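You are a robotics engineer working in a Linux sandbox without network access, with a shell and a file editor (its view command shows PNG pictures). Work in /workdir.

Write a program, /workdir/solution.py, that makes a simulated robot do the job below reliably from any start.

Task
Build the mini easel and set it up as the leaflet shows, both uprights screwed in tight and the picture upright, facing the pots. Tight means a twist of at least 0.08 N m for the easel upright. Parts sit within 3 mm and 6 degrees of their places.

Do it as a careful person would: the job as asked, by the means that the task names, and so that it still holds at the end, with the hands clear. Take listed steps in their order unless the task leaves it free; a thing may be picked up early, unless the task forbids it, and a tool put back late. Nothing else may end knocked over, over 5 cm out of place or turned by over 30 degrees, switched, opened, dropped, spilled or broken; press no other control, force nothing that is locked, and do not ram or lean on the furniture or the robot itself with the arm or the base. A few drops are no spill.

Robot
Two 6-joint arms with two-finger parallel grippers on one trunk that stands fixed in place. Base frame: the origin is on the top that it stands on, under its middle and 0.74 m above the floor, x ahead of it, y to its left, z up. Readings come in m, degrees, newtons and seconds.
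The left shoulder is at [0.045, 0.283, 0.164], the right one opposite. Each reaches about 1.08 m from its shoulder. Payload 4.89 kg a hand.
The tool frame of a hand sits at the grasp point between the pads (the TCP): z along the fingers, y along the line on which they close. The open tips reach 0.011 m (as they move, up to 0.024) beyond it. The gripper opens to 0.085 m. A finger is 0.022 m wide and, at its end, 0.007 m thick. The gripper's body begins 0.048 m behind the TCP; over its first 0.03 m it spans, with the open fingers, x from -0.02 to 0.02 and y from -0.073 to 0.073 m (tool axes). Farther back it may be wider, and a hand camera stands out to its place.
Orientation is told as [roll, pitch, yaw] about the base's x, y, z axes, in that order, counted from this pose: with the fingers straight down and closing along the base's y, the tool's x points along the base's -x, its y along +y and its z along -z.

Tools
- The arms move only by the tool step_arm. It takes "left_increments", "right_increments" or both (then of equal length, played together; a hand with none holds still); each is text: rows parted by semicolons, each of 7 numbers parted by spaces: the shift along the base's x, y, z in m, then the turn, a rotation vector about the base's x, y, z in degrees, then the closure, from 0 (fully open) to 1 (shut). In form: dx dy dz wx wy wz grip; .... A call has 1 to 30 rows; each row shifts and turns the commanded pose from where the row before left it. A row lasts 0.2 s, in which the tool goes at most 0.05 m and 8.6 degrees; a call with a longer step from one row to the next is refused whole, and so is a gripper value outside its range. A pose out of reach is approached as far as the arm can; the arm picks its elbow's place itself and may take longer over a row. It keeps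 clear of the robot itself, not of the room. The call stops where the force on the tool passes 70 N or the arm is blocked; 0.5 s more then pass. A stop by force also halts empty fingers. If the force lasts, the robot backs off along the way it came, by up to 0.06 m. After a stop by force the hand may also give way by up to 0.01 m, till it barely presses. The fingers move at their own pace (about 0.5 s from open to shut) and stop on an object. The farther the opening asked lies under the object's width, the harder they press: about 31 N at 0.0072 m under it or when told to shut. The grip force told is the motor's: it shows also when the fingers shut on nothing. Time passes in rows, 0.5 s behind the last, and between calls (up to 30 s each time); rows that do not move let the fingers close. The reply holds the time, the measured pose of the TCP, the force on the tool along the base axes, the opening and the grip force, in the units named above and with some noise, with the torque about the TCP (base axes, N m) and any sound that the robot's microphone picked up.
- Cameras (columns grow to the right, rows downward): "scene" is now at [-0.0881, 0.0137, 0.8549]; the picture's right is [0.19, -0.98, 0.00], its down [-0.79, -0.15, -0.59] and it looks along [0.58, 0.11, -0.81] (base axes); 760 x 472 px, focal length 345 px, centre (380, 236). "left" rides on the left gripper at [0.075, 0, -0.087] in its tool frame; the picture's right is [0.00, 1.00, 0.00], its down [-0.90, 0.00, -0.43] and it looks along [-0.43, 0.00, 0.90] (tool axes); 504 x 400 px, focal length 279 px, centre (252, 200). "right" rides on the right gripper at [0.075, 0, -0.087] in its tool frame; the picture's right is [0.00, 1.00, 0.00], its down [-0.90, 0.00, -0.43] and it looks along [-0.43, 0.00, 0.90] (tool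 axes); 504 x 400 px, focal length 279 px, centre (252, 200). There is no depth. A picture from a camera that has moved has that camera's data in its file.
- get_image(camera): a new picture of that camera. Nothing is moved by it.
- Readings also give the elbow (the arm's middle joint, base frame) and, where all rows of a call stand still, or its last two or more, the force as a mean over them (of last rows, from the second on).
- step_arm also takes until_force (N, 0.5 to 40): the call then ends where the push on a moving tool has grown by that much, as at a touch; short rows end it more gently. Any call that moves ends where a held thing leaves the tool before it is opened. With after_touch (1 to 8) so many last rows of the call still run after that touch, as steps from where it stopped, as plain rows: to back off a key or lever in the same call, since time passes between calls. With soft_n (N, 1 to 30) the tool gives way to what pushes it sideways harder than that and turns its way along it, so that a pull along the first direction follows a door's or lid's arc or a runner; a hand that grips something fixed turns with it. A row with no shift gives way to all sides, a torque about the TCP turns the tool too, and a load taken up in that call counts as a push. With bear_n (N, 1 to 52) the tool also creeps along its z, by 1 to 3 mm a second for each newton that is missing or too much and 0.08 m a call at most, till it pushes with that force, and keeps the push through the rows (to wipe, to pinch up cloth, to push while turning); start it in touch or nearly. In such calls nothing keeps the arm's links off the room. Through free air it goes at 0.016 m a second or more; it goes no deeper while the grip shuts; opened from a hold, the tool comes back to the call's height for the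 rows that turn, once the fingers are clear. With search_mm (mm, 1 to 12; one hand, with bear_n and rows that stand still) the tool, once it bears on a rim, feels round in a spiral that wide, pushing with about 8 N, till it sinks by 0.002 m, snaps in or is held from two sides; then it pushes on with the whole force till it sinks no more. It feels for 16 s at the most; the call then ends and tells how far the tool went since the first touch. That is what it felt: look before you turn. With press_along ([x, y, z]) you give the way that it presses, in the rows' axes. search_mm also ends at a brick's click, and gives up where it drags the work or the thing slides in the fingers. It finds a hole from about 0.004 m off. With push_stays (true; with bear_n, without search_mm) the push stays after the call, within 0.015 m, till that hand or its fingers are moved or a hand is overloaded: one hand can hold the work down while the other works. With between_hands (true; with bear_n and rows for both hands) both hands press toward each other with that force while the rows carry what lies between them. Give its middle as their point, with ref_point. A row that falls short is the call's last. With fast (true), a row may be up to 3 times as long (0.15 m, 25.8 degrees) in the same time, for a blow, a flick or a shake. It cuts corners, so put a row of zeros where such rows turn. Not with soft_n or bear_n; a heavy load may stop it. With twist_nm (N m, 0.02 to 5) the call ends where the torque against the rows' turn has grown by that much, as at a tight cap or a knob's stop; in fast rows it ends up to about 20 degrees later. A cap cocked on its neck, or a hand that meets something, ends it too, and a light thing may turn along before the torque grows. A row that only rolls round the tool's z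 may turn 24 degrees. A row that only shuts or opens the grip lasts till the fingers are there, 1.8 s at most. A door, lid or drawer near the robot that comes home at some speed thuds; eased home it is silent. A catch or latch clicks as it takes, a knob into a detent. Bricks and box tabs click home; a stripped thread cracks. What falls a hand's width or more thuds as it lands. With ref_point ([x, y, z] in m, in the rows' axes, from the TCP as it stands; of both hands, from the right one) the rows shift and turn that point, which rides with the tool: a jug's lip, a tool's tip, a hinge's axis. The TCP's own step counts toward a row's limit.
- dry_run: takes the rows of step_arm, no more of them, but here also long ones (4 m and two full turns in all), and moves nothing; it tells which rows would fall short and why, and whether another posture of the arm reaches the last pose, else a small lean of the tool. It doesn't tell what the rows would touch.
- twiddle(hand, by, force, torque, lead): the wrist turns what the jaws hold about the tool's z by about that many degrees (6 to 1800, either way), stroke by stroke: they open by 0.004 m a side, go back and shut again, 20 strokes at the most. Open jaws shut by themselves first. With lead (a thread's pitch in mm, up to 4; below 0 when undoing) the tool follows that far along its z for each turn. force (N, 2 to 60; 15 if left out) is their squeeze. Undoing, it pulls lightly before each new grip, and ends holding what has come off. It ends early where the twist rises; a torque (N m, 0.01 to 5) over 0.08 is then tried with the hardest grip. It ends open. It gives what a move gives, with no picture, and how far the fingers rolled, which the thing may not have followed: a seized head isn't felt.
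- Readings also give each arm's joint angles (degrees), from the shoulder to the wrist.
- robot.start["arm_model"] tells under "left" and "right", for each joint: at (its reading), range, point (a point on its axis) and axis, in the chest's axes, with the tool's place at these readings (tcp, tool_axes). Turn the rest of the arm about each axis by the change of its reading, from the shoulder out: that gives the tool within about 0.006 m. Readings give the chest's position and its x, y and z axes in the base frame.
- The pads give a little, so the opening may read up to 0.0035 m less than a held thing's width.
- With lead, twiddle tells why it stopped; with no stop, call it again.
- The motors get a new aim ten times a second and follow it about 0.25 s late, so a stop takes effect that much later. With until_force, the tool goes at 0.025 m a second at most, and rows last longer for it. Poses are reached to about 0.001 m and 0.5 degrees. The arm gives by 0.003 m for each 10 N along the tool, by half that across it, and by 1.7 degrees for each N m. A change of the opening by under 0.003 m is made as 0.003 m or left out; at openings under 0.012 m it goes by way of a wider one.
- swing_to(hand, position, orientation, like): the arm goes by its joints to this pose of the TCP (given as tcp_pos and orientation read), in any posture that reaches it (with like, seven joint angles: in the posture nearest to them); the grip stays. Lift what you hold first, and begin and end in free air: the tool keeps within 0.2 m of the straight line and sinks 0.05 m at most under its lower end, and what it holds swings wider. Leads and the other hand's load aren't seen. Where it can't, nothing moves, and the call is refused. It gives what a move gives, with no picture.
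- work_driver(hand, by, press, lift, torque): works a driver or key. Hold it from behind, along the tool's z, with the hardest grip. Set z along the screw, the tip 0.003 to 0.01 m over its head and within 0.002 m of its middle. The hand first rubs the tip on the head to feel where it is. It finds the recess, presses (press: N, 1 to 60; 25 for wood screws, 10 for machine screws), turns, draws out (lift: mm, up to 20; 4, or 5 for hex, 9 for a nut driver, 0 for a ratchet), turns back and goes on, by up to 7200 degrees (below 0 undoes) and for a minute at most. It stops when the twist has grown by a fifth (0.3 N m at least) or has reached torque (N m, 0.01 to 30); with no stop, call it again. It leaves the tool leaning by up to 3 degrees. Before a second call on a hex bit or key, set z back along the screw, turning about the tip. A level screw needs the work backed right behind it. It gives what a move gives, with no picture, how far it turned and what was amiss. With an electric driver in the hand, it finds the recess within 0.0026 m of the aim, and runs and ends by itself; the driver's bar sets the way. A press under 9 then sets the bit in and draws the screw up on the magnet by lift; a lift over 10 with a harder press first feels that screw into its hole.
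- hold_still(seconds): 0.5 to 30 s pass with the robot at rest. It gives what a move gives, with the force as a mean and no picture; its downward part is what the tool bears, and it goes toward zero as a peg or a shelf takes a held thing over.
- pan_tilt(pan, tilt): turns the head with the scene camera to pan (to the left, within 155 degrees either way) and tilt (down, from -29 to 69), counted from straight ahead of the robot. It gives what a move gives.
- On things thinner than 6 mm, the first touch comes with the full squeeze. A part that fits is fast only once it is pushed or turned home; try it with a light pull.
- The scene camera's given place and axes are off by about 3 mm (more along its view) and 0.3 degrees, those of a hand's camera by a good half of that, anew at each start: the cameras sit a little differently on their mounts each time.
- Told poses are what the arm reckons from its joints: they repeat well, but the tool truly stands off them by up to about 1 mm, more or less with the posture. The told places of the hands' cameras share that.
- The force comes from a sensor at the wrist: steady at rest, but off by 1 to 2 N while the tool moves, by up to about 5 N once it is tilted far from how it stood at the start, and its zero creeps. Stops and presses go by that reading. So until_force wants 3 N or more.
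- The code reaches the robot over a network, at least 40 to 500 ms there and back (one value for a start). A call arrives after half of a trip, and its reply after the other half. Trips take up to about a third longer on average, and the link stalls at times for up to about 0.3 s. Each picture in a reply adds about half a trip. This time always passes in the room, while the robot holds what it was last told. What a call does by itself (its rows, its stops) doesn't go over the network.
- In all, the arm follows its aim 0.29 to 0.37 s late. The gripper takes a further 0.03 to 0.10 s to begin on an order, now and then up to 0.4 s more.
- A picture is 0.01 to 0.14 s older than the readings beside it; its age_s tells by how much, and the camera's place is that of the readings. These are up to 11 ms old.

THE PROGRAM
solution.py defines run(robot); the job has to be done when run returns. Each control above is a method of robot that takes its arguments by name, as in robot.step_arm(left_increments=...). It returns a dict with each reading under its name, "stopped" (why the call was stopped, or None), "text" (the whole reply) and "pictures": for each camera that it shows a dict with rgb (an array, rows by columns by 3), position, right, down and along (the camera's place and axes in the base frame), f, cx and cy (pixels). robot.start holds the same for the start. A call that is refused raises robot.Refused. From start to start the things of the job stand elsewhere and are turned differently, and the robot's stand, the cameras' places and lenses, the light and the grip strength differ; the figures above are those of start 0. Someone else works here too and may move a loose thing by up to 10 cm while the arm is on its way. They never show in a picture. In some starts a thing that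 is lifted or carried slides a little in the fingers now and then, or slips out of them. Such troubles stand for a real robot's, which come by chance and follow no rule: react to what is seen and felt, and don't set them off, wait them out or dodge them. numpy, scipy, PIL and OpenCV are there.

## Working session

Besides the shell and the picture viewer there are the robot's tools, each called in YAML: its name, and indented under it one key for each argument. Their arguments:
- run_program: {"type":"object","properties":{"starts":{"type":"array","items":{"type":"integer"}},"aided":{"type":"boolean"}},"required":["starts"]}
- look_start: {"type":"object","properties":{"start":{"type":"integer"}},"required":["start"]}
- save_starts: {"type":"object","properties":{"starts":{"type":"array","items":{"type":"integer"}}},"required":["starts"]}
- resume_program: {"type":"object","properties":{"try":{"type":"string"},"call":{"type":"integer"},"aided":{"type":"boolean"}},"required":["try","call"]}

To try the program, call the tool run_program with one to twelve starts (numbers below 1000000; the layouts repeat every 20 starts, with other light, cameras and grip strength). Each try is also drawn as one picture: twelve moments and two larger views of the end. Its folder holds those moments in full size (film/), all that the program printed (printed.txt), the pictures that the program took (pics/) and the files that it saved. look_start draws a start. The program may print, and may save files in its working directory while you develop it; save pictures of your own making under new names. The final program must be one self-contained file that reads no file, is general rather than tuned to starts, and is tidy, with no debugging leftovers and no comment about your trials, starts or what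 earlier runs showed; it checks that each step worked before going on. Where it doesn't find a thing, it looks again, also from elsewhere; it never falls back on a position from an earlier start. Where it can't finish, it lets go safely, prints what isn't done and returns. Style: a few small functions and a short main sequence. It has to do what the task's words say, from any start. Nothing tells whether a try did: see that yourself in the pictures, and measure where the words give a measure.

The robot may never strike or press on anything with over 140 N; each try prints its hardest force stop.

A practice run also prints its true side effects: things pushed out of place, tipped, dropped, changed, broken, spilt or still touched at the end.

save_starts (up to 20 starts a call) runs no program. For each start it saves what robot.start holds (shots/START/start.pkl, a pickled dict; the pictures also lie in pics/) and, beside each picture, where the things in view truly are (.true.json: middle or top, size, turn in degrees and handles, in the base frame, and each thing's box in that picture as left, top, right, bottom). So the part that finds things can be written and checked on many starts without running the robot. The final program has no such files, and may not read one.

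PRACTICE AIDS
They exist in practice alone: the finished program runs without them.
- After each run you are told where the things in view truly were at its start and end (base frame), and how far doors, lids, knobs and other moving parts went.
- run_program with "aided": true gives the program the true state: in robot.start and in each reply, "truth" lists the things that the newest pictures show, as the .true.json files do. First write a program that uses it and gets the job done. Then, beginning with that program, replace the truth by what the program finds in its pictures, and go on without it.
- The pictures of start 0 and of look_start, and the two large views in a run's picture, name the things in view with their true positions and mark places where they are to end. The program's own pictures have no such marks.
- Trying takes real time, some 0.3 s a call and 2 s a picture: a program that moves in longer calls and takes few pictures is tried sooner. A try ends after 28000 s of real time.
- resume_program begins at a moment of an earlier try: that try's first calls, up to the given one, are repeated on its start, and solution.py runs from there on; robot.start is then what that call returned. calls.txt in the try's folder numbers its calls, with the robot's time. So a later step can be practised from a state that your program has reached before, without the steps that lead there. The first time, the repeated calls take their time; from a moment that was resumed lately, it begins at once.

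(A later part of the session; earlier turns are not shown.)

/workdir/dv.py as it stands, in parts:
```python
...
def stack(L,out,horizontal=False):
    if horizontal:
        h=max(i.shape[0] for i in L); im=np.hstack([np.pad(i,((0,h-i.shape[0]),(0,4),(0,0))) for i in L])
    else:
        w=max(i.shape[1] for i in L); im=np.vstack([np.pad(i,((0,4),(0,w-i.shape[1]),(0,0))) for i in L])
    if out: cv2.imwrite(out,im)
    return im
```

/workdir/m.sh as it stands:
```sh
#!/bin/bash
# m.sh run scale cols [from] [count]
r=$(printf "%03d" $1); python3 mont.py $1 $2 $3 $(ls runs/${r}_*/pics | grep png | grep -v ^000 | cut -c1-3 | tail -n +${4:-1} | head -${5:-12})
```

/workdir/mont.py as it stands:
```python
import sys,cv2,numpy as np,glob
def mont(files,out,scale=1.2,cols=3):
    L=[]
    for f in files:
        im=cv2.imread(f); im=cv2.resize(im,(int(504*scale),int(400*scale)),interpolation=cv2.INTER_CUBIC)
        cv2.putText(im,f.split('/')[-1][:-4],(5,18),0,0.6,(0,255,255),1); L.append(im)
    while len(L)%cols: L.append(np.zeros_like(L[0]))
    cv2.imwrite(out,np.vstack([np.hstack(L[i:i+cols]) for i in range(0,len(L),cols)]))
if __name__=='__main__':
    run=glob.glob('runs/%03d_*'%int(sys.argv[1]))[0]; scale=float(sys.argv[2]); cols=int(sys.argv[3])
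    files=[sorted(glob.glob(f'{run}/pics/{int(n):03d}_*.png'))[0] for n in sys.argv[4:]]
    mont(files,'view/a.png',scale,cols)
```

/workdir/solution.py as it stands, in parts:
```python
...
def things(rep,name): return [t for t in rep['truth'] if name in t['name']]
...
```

View /workdir/view/a1.png

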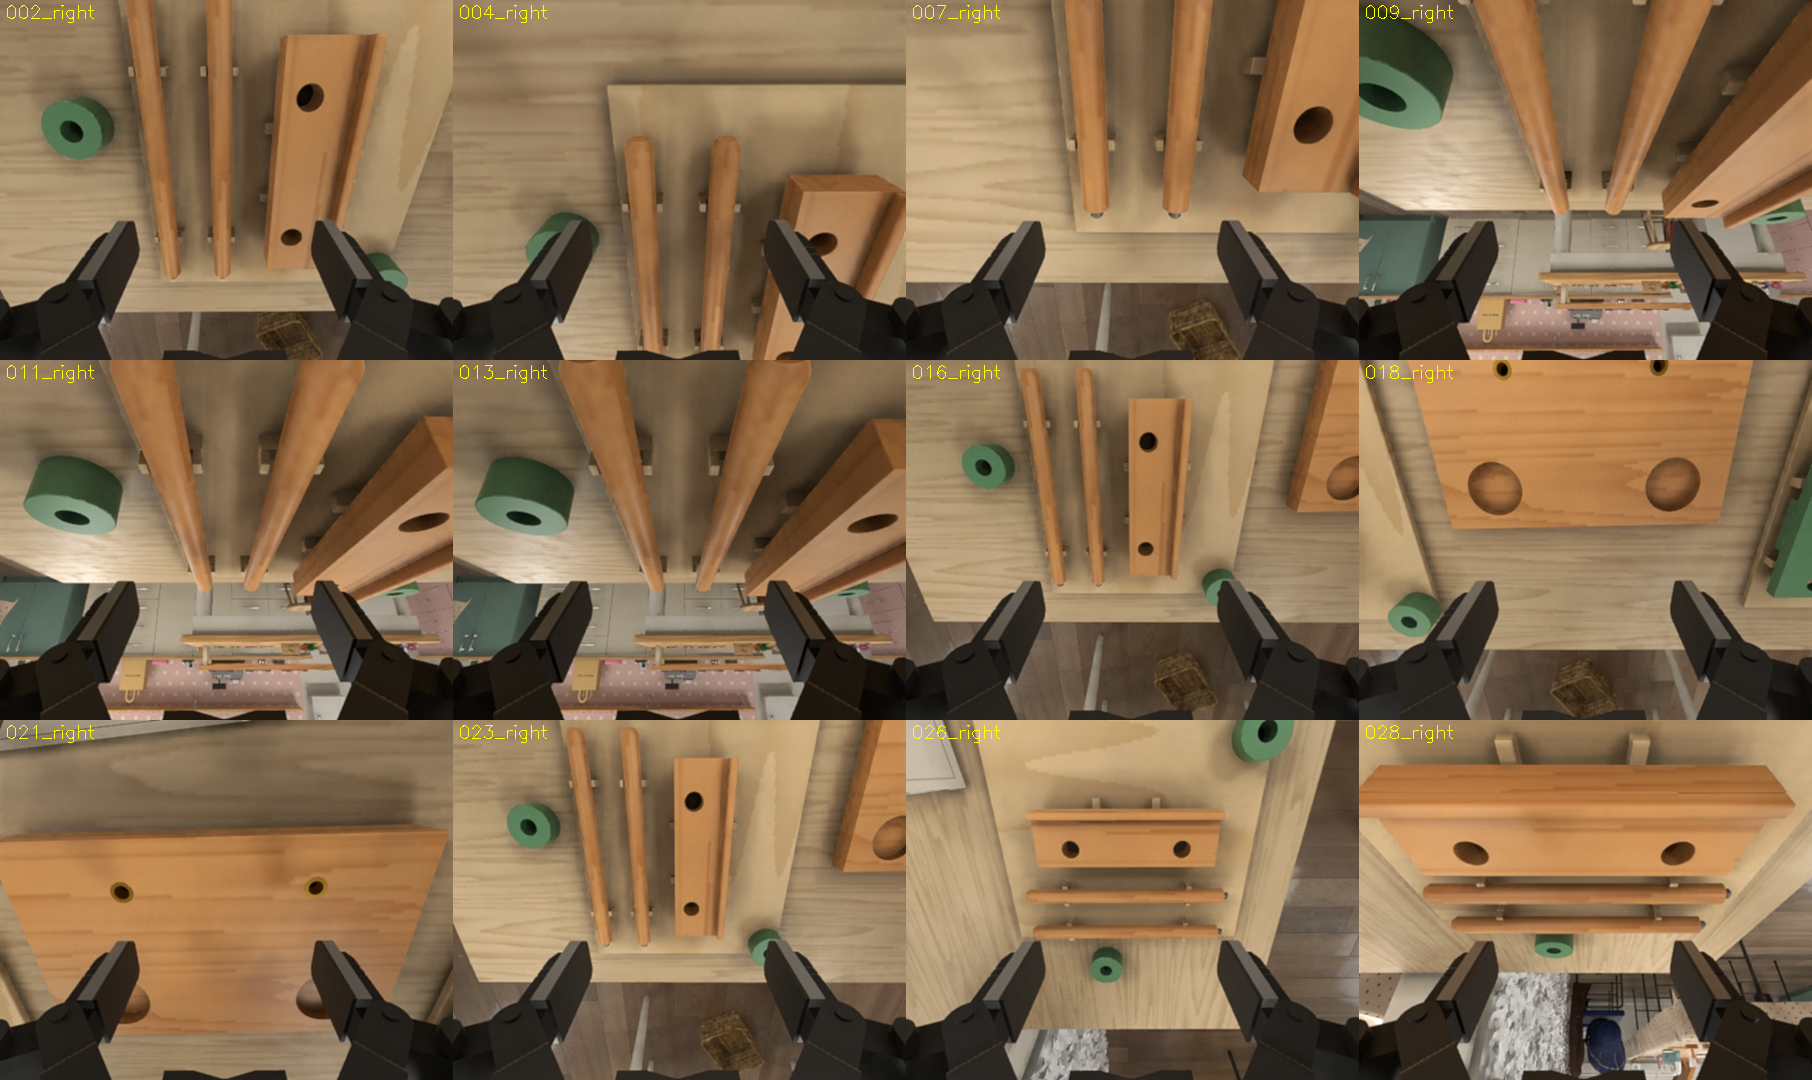

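View /workdir/view/a2.png

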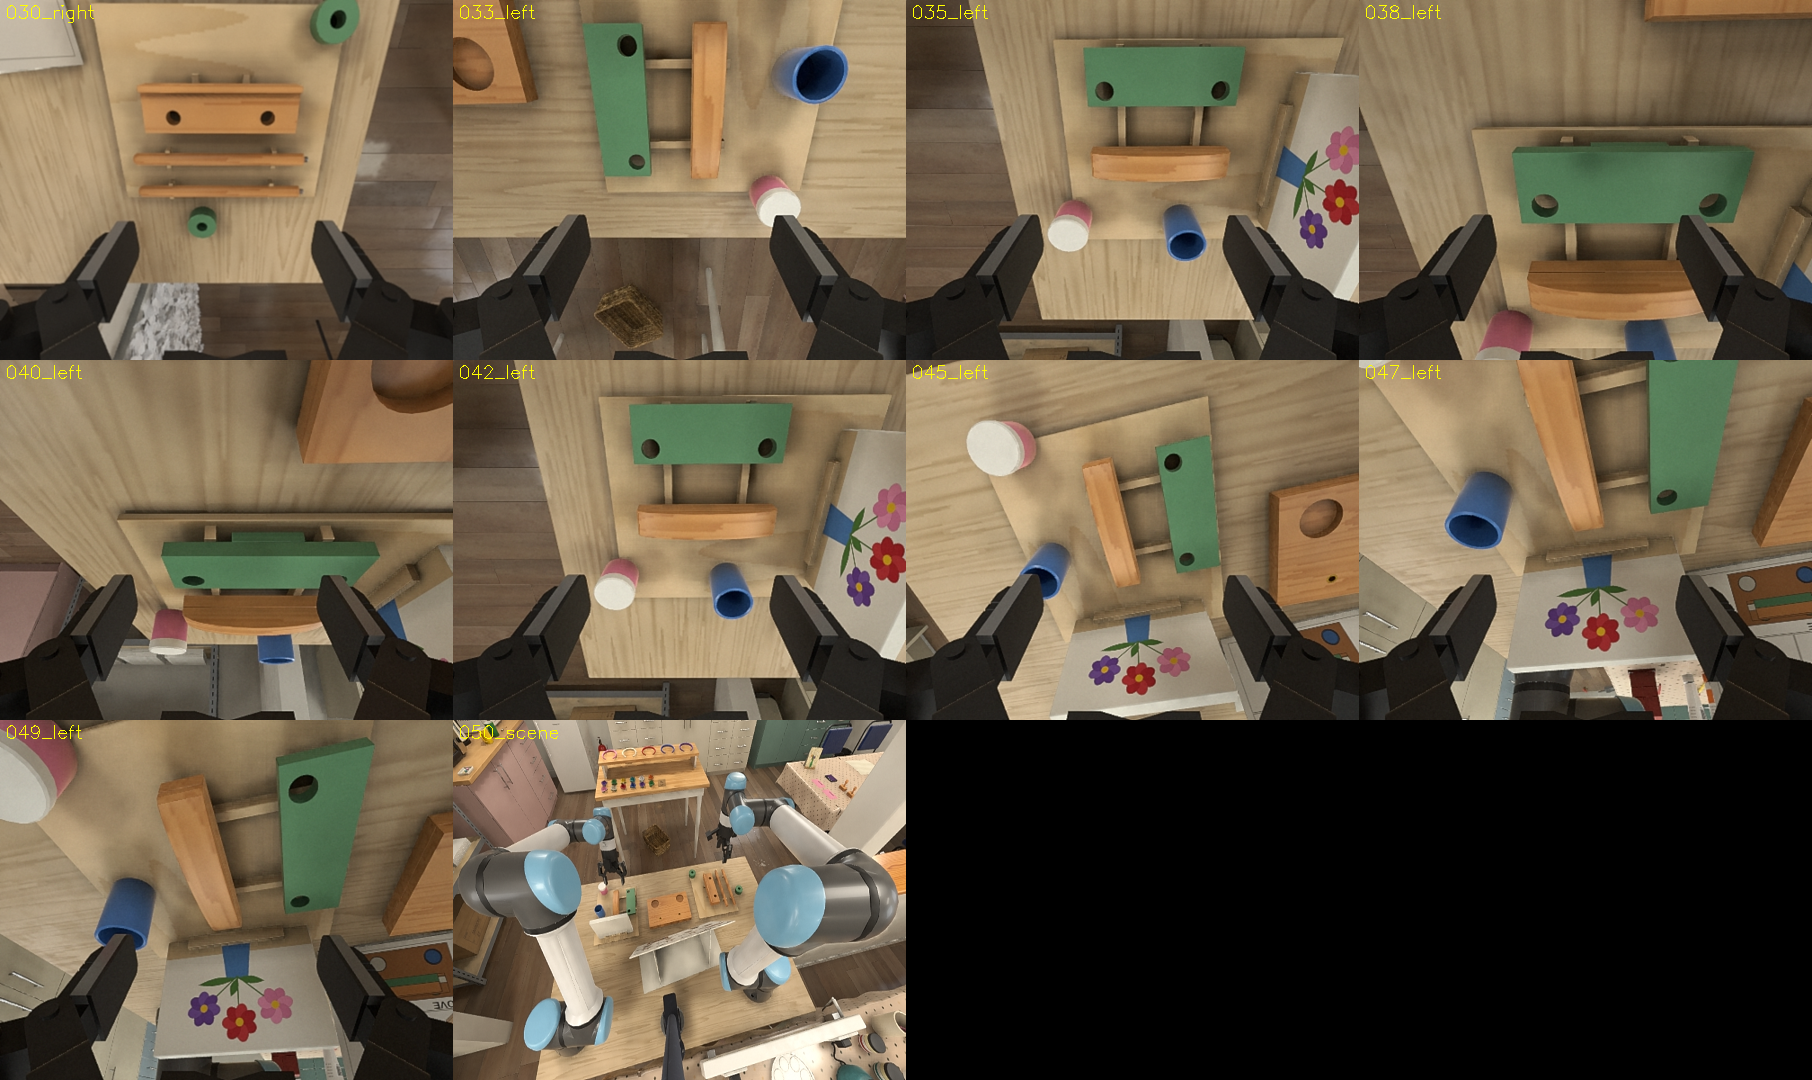

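```bash
cd /workdir; ./m.sh 3 1.2 3 1 9; cp view/a.png view/a1.png; ./m.sh 12 0.75 5 1 25; cp view/a.png view/a2.png
```

```text
(no output)
```

View /workdir/view/a1.png

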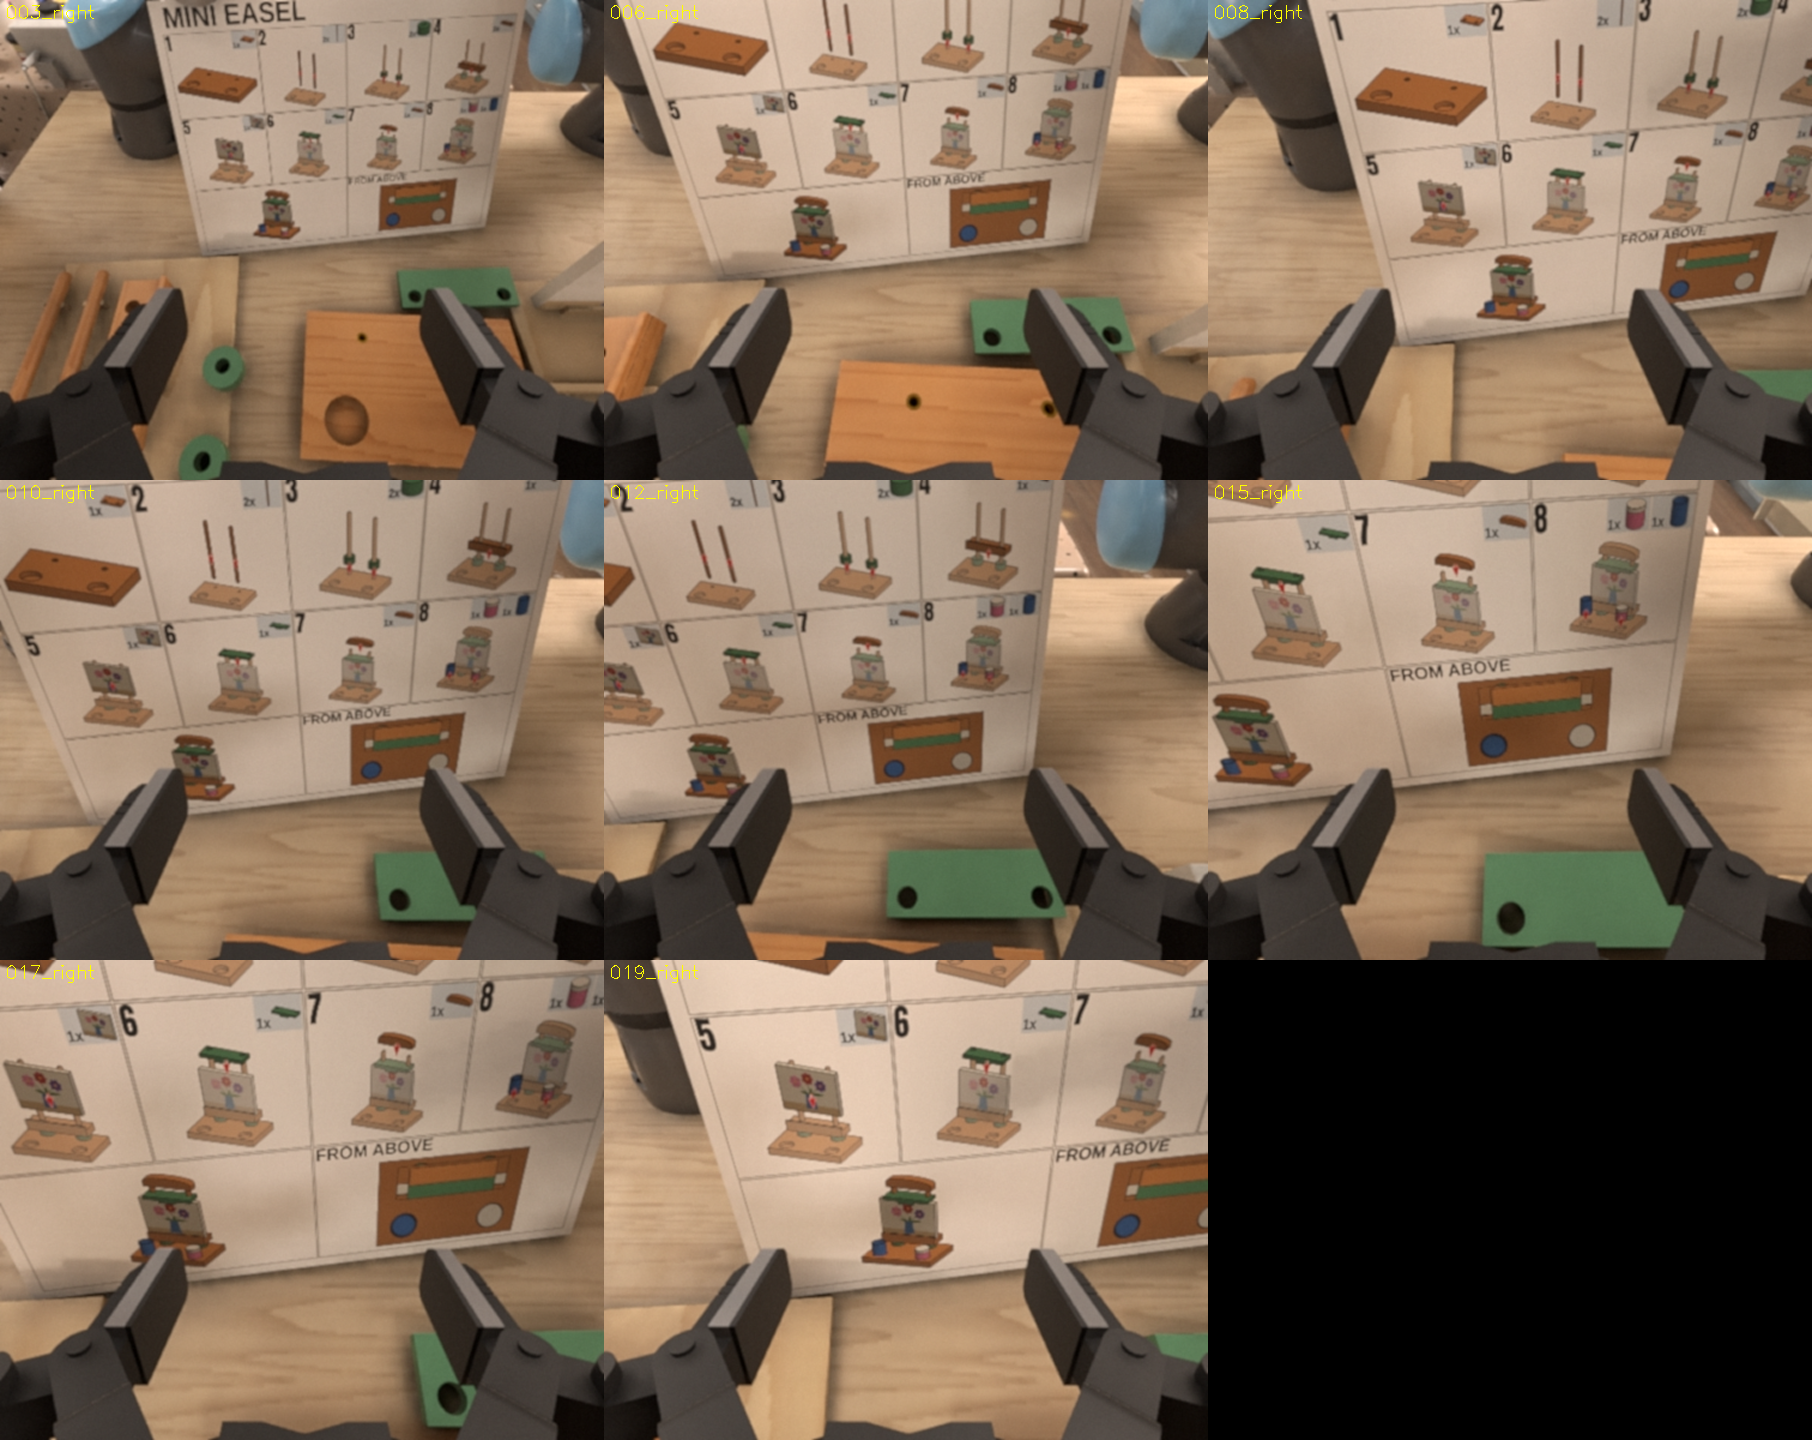

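View /workdir/view/a2.png

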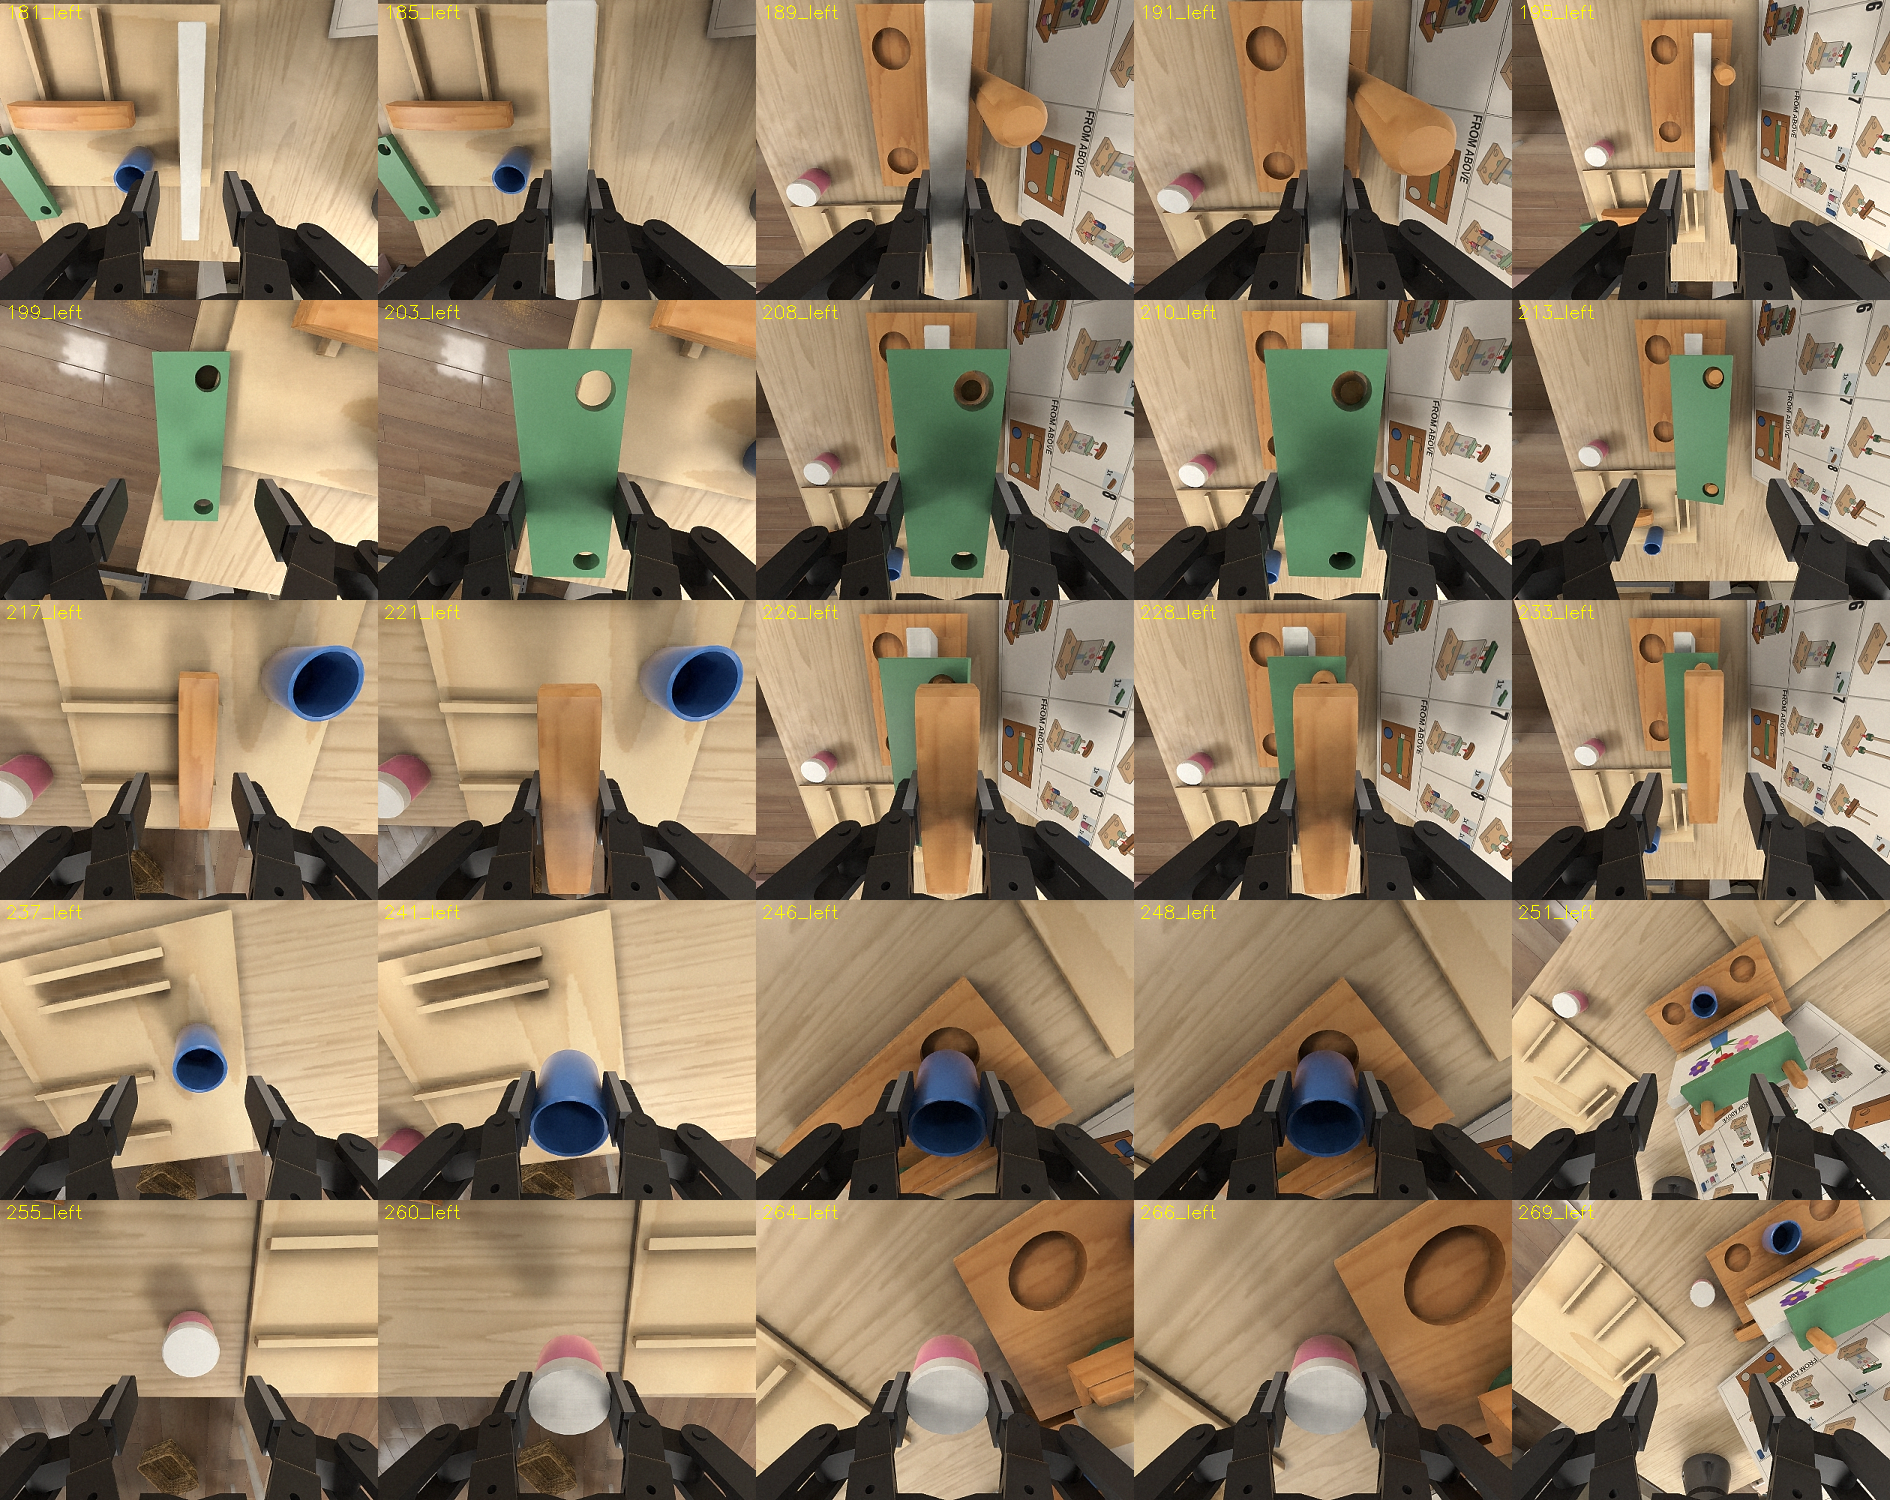

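```bash
mkdir -p /workdir/src; cd /workdir; cat > src/a_geo.py <<'EOF'
"""Builds the mini easel of the leaflet with two arms.

Lengths are in mm, angles in degrees, and a pose is a 4 x 4 matrix in the robot's base frame.
Every part has a shape model. It is found by its colour, measured by fitting the model's
outline to the pictures, and moved along paths that are checked against all other models.
"""
from functools import lru_cache
from itertools import product

import cv2
import numpy as np
from scipy.spatial import ConvexHull
from scipy.spatial.transform import Rotation

X, Y, Z = np.eye(3)
inv = np.linalg.inv


class Trouble(Exception):
    """A step did not go as planned."""


# ---------------------------------------------------------------- poses

def unit(v):
    return v / np.maximum(np.linalg.norm(v, axis=-1, keepdims=True), 1e-9)


def pose(rotation=np.eye(3), position=(0, 0, 0)):
    out = np.eye(4)
    out[:3, :3], out[:3, 3] = rotation, position
    return out


def shift(x=0, y=0, z=0):
    return pose(position=(x, y, z))


def turn(axis, angle):
    return pose(Rotation.from_rotvec(axis * angle, degrees=True).as_matrix())


def axes(z, x, position=(0, 0, 0)):
    """The pose with this z axis and an x axis as near to x as can be."""
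    z = unit(np.array(z, float))
    x = unit(x - np.dot(x, z) * z)
    return pose(np.column_stack([x, np.cross(z, x), z]), position)


def nudge(step):
    """The pose of a shift (first three numbers) and a rotation vector (last three)."""
    return pose(Rotation.from_rotvec(step[3:], degrees=True).as_matrix(), step[:3])


def as_step(frame):
    return np.r_[frame[:3, 3], Rotation.from_matrix(frame[:3, :3]).as_rotvec(degrees=True)]


def between(start, end):
    """The shift and the turn from one pose to another, along the base's axes."""
    return as_step(pose(end[:3, :3] @ start[:3, :3].T, end[:3, 3] - start[:3, 3]))


def apply(frame, points):
    return np.asarray(points, float) @ np.swapaxes(frame[..., :3, :3], -1, -2) + frame[..., None, :3, 3]


def lean(frame):
    return np.degrees(np.arccos(np.clip(frame[2, 2], -1, 1)))


def heading(frame):
    return np.degrees(np.arctan2(frame[1, 0], frame[0, 0]))


DOWN = pose(np.diag([-1.0, 1.0, -1.0]))


# ---------------------------------------------------------------- shapes

class Solid:
    """A convex piece of a thing, given by its corners."""

    def __init__(self, corners, colour=None, is_round=False, frame=np.eye(4)):
        corners = np.array(corners, float)
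        low, high = corners.min(0), corners.max(0)
        self.corners, self.colour, self.is_round = apply(frame, corners), colour, is_round
        self.planes = np.unique(ConvexHull(self.corners).equations.round(5), axis=0)
        self.frame, self.half = frame @ shift(*(low + high) / 2), (high - low) / 2

    def distance(self, frame, points):
        """Signed distance of points from the box or cylinder that encloses this piece."""
        local = np.abs(apply(inv(frame @ self.frame), points))
        x, y, z = (local[..., i] - self.half[i] for i in range(3))
        if self.is_round:
            x = np.hypot(local[..., 0], local[..., 1]) - self.half[0]
            y = np.minimum(x, 0)
        outside = np.sqrt(np.maximum(x, 0) ** 2 + np.maximum(y, 0) ** 2 + np.maximum(z, 0) ** 2)
        return outside + np.minimum(np.maximum(np.maximum(x, y), z), 0)

    def hides(self, frame, eye, points):
        """Which of the points lie behind this piece, seen from the eye."""
        eye, points = apply(inv(frame), [eye])[0], apply(inv(frame), points)
        start = self.planes[:, :3] @ eye + self.planes[:, 3] + 0.3
        rate = (points - eye) @ self.planes[:, :3].T
        cross = -start / np.where(np.abs(rate) < 1e-9, 1e-9, rate)
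        enter = np.where(rate < -1e-9, cross, 0).max(1)
        leave = np.where(rate >= -1e-9, cross, 1).min(1)
        return np.maximum(enter, 0) < np.minimum(leave, 1)

    def skin(self, gap=8):
        """Points on the enclosing box or cylinder."""
        grid = [np.linspace(-1, 1, int(np.ceil(2 * h / gap)) + 1) for h in self.half]
        points = np.array(list(product(*grid)))
        points = points[np.abs(points).max(1) == 1]
        if self.is_round:
            points[:, :2] = unit(points[:, :2]) * np.abs(points[:, :2]).max(1, keepdims=True)
        return apply(self.frame, points * self.half)


def block(xs, ys, zs, colour=None, frame=np.eye(4)):
    return Solid(list(product(xs, ys, zs)), colour, frame=frame)


def circle(radius, count=40):
    angles = np.arange(count) * 2 * np.pi / count
    return radius * np.column_stack([np.cos(angles), np.sin(angles), np.zeros(count)])


def lathed(profile, colour=None, frame=np.eye(4)):
    """A round piece from its (radius, height) pairs."""
    return Solid(np.vstack([circle(r) + z * Z for r, z in profile]), colour, True, frame)


class Thing:
    """A rigid thing: its pieces, the rims of its holes (x, y, z, radius, facing) and its pose."""

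    def __init__(self, name, solids, holes=()):
        self.name, self.solids, self.holes, self.pose = name, solids, holes, None
        self.corners = np.vstack([solid.corners for solid in solids])
        self.middle = (self.corners.min(0) + self.corners.max(0)) / 2
        self.radius = np.linalg.norm(self.corners - self.middle, axis=1).max()

    def centre(self):
        return apply(self.pose, [self.middle])[0]

    def skin(self):
        return np.vstack([solid.skin() for solid in self.solids])
EOF
cat > src/b_parts.py <<'EOF'


# The parts have their origin underneath and stand as in the finished easel, whose front is -y.
POSTS = [(-55, 45), (55, 45)]
WELLS = {'beaker': (-75, -40), 'tub': (75, -40)}
BASE_TOP, ROD_LENGTH, STUD_LENGTH, PITCH = 26, 223, 6, 1.25


def make_parts():
    def through(y, low, high, radius, xs=(-55, 55)):
        return [(x, y, z, radius, facing) for x in xs for z, facing in ((high, 1), (low, -1))]

    arch = [(x, y, z) for x in np.linspace(-72, 72, 13) for y in (-14, 14)
            for z in (0, 32 - 10 * (x / 72) ** 2)]
    rod = [lathed([(8, 0), (8, ROD_LENGTH - 7), (5, ROD_LENGTH)], 'wood'),
           lathed([(4, -STUD_LENGTH), (4, 0)], 'steel')]
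    collar = [lathed([(22, 0), (22, 24)], 'green')], through(0, 0, 24, 8.6, [0])
    parts = [
        Thing('base', [block((-120, 120), (-75, 75), (0, BASE_TOP), 'wood')],
              [(x, y, BASE_TOP, 4.25, 1) for x, y in POSTS] + [(x, y, BASE_TOP, 22.75, 1) for x, y in WELLS.values()]),
        Thing('upright 1', rod), Thing('upright 2', rod),
        Thing('collar 1', *collar), Thing('collar 2', *collar),
        Thing('ledge', [block((-90, 90), (-36, 18), (0, 22), 'wood'), block((-90, 90), (-36, -29.5), (20, 31), 'wood')],
              through(0, 0, 22, 8.6)),
        Thing('canvas', [block((-90, 90), (-8.5, 8.5), (0, 130), 'white')]),
        Thing('clamp', [block((-72, 72), (-37, 14), (0, 12), 'green'), block((-25, 25), (-37, -32), (-8, 2), 'green')],
              through(0, 0, 12, 8.8)),
        Thing('crest', [Solid(arch, 'wood')]),
        Thing('beaker', [lathed([(20, 0), (22, 55)], 'blue')]),
        Thing('tub', [lathed([(22, 0), (22, 36)], 'pink'), lathed([(23, 36), (23, 46)], 'white')]),
    ]
    return {part.name: part for part in parts}


PANEL = shift(0, -96.5, 0) @ turn(X, 60)


def make_leaflet():
    return Thing('leaflet', [block((-210, 210), (0, 305), (-3, 0), 'white', PANEL),
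                             block((-210, 210), (-96.5, 96.5), (0, 3), 'white')])
EOF
cat > src/c_robot.py <<'EOF'


# ---------------------------------------------------------------- the robot's own shape

def finger_tip(opening):
    """How far the finger tips reach beyond the TCP."""
    return np.sqrt(57.5 ** 2 - (opening / 2 - 5.5) ** 2) - 33


@lru_cache(None)
def hand_solids(opening):
    """Pads, finger linkages and palm in the tool frame."""
    y, tip = opening / 2, finger_tip(opening)
    solids = []
    for side in (-1, 1):
        pad = product((-11, 11), (y, y + 7.5), (tip - 37.5, tip))
        back = [(x, y + out, tip - up) for x in (-13.5, 13.5) for out, up in ((7, 16), (2, 38), (2, 50), (31, 45), (32, 56))]
        link = [(x, out, z) for x in (-19.5, 19.5) for out, z in
                ((y + 2, tip - 41), (y + 13, tip - 40), (y + 32, tip - 54), (62 + y / 7, -60 - y / 2), (62, -93), (7, -80))]
        solids += [Solid(np.array(list(corners)) * (1, side, 1)) for corners in (pad, back, link)]
    return solids + [block((-20, 20), (-37, 37), (-95, -62))]


@lru_cache(None)
def hand_balls(opening):
    """Balls (x, y, z, radius) that fill the hand, with a margin that grows away from the tips."""
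    balls = []
    for solid in hand_solids(opening):
        ends = solid.corners[ConvexHull(solid.corners).simplices]
        shares = np.array([s for s in product(range(4), repeat=3) if sum(s) == 3]) / 3
        points = np.vstack([solid.corners, (shares @ ends).reshape(-1, 3)])
        points = points[np.unique((points // 9).astype(int), axis=0, return_index=True)[1]]
        points = np.unique(np.vstack([solid.corners, points]), axis=0)
        balls += [(*point, np.clip(-point[2] / 10, 1, 5)) for point in points]
    balls += [(0, 0, z, 43) for z in range(-180, -100, 15)]
    balls += [(82, 0, z, 21) for z in (-92, -103)] + [(x, 0, -115, 16) for x in (45, 62)]
    balls += [(-43, y, z, 18) for y in (-8, 8) for z in (-92, -108)]
    return np.array(balls)


def arm_balls(side, tools):
    """For tool poses: the arm's ball centres, their radii, the wrist's roll and the joints' slack."""
    x, z = tools[:, :3, 0], tools[:, :3, 2]
    foot, wrist = np.array([60, side * 420, 164]), tools[:, :3, 3] - 242 * z
    away = np.hypot(*(wrist - foot)[:, :2].T)
    pan = np.arctan2(*(wrist - foot)[:, 1::-1].T) + side * np.arcsin(134 / np.maximum(away, 134))
    ahead = np.column_stack([np.cos(pan), np.sin(pan), 0 * pan])
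    inward = -side * np.cross(Z, ahead)
    knuckle = unit(side * np.cross(inward, z))
    bend = wrist - 100 * knuckle
    fore = bend - 127 * inward
    out, up = ((fore - foot) * ahead).sum(1), (fore - foot)[:, 2]
    reach = np.hypot(out, up)
    lift = np.arctan2(out, up) - np.arccos(np.clip((425 ** 2 + reach ** 2 - 392 ** 2) / (850 * reach), -1, 1))
    upper = np.sin(lift)[:, None] * ahead + np.cos(lift)[:, None] * Z
    shoulder = foot + 138 * inward
    elbow = shoulder + 425 * upper
    tubes = [(shoulder + 20 * inward, shoulder - 60 * inward, 60, 3), (shoulder, shoulder + 100 * upper, 58, 5),
             (shoulder + 125 * upper, elbow, 50, 10), (elbow + 15 * inward, elbow - 131 * inward, 60, 4),
             (elbow - 131 * inward, fore, 42, 10), (fore - 20 * inward, bend, 44, 4),
             (bend - 20 * knuckle, wrist, 44, 4), (wrist - 20 * z, wrist + 50 * z, 44, 3)]
    centres = np.stack([a + (b - a) * t for a, b, _, count in tubes for t in np.linspace(0, 1, count)], 1)
    radii = np.concatenate([[radius + 6] * count for _, _, radius, count in tubes])
    roll = np.degrees(np.arctan2((np.cross(x, knuckle) * z).sum(1), -(knuckle * x).sum(1)))
    square = np.degrees(np.arccos(np.abs((z * inward).sum(1)).clip(0, 1)))
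    slack = np.min([(805 - reach) / 2, (reach - 170) / 2, (away - 190) / 2, square - 22, 170 - np.abs(roll)], axis=0)
    return centres, radii, roll, slack


def gaps(centres, radii, things):
    """For each set of balls, the least room that they leave to the table and to the things."""
    room = (centres[..., 2] - radii).min(1)
    for thing in things:
        near = np.linalg.norm(centres - thing.centre(), axis=-1) - radii < thing.radius + 30
        if near.any():
            distance = np.full(near.shape, np.inf)
            distance[near] = np.min([solid.distance(thing.pose, centres[near]) for solid in thing.solids], axis=0)
            room = np.minimum(room, (distance - radii).min(1))
    return room


def glide(start, end, laps=0, pace=40):
    """Poses from start to end, eased at both ends; the turn about the vertical may take extra laps."""
    change = Rotation.from_matrix(end[:3, :3] @ start[:3, :3].T)
    yaw = (np.degrees(2 * np.arctan2(*change.as_quat()[2:])) + 180) % 360 - 180 + 360 * laps
    tip = (Rotation.from_rotvec(-yaw * Z, degrees=True) * change).as_rotvec(degrees=True)
    travel = end[:3, 3] - start[:3, 3]
    rows = max(np.linalg.norm(travel) / pace, np.hypot(yaw, np.linalg.norm(tip)) / 8)
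    count = int(np.ceil(rows + 2)) if rows > 0.3 else 1
    speed = np.minimum(np.minimum(np.arange(count) + 1, count - np.arange(count)), 3)
    share = (np.cumsum(speed) / speed.sum())[:, None]
    turns = Rotation.from_rotvec(share * yaw * Z, degrees=True) * Rotation.from_rotvec(share * tip, degrees=True)
    poses = np.tile(start, (count, 1, 1))
    poses[:, :3, :3], poses[:, :3, 3] = turns.as_matrix() @ start[:3, :3], start[:3, 3] + share * travel
    return poses
EOF
sed -n 1,12p runs/010_start4/calls.txt | cut -c1-300; grep -n "twiddle" runs/010_start4/calls.txt | cut -c1-300; tail -30 runs/010_start4/printed.txt | cut -c1-500
```

```text
1 2.5 s step_arm
2 4.0 s step_arm
3 5.5 s step_arm
4 7.0 s step_arm
5 8.4 s step_arm
6 8.6 s get_image
7 10.4 s step_arm
8 10.6 s get_image
9 14.6 s step_arm
10 16.1 s step_arm
11 18.6 s step_arm
12 20.1 s step_arm
39:39 72.0 s twiddle
41:41 101.0 s twiddle
43:43 129.1 s twiddle
45:45 164.6 s twiddle
69:69 269.8 s twiddle
start left t 271.0 p [0.3968 0.0607 0.2421] cmd [0.3968 0.0607 0.2421] o [0.1, -0.6, -179.1] F [ 0.6 -0.6  0.2] M [0.08, 0.09, 0.01] open 0.0248 0.1
[30.8, -0.3, 0.0, 105.7, 104.9, 89.6, -148.3] 148.2435414054302
[('easel base', [0.442, 0.006, 0.013], 90.0), ('easel upright', [0.398, 0.061, 0.136], 15.0), ('easel upright', [0.397, -0.049, 0.134], 15.0), ('mini easel leaflet', [0.213, -0.017, 0.133], 96.0)]
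back left t 275.9 p [0.3968 0.0607 0.2419] cmd [0.3968 0.0607 0.2421] o [0.0, -0.5, 129.0] F [ 0.8 -0.1  0.2] M [0.11, -0.01, 0.03] open 0.0161 22.0
turn left t 280.8 p [0.397  0.0606 0.2408] cmd [0.3968 0.0607 0.241 ] o [-0.1, -0.5, 168.8] F [1.  0.1 3.6] M [0.09, 0.09, 0.02] open 0.0161 21.7
160.17909049126445
back left t 286.7 p [0.397  0.0607 0.24  ] cmd [0.3968 0.0607 0.241 ] o [0.2, -0.6, 128.9] F [ 0.3 -1.  -0.4] M [0.12, 0.12, 0.04] open 0.0161 21.5
turn left t 290.4 p [0.397  0.0601 0.2392] cmd [0.397  0.0601 0.2392] o [0.0, -0.7, -80.4] F [ 0.8 -3.   0.3] M [0.12, 0.11, -0.1] open 0.0161 21.5
      stopped in row 15 (left hand): the torque grew by the amount asked; the commanded pose is now the measured one
49.55785431219809
still left t 291.9 p [0.397  0.0601 0.2392] cmd [0.397  0.0601 0.2392] o [0.0, -0.7, -78.2] F [ 0.5 -2.2  0.3] M [0.0, 0.1, -0.09] open 0.0161 21.9
turn left t 293.0 p [0.397  0.0602 0.2392] cmd [0.397  0.0602 0.2392] o [0.0, -0.7, -79.2] F [ 0.6 -0.5 -0.1] M [0.09, 0.11, -0.13] open 0.0156 21.8
      stopped in row 3 (left hand): the torque grew by the amount asked; the commanded pose is now the measured one
still left t 294.6 p [0.397  0.0601 0.2392] cmd [0.397  0.0602 0.2392] o [0.0, -0.7, -78.9] F [ 0.5 -0.3  0.1] M [0.1, 0.11, -0.11] open 0.0156 22.1
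[('easel base', [0.442, 0.006, 0.013], 90.0), ('easel upright', [0.397, 0.061, 0.134], -160.0), ('easel upright', [0.397, -0.049, 0.134], 15.0)]
```

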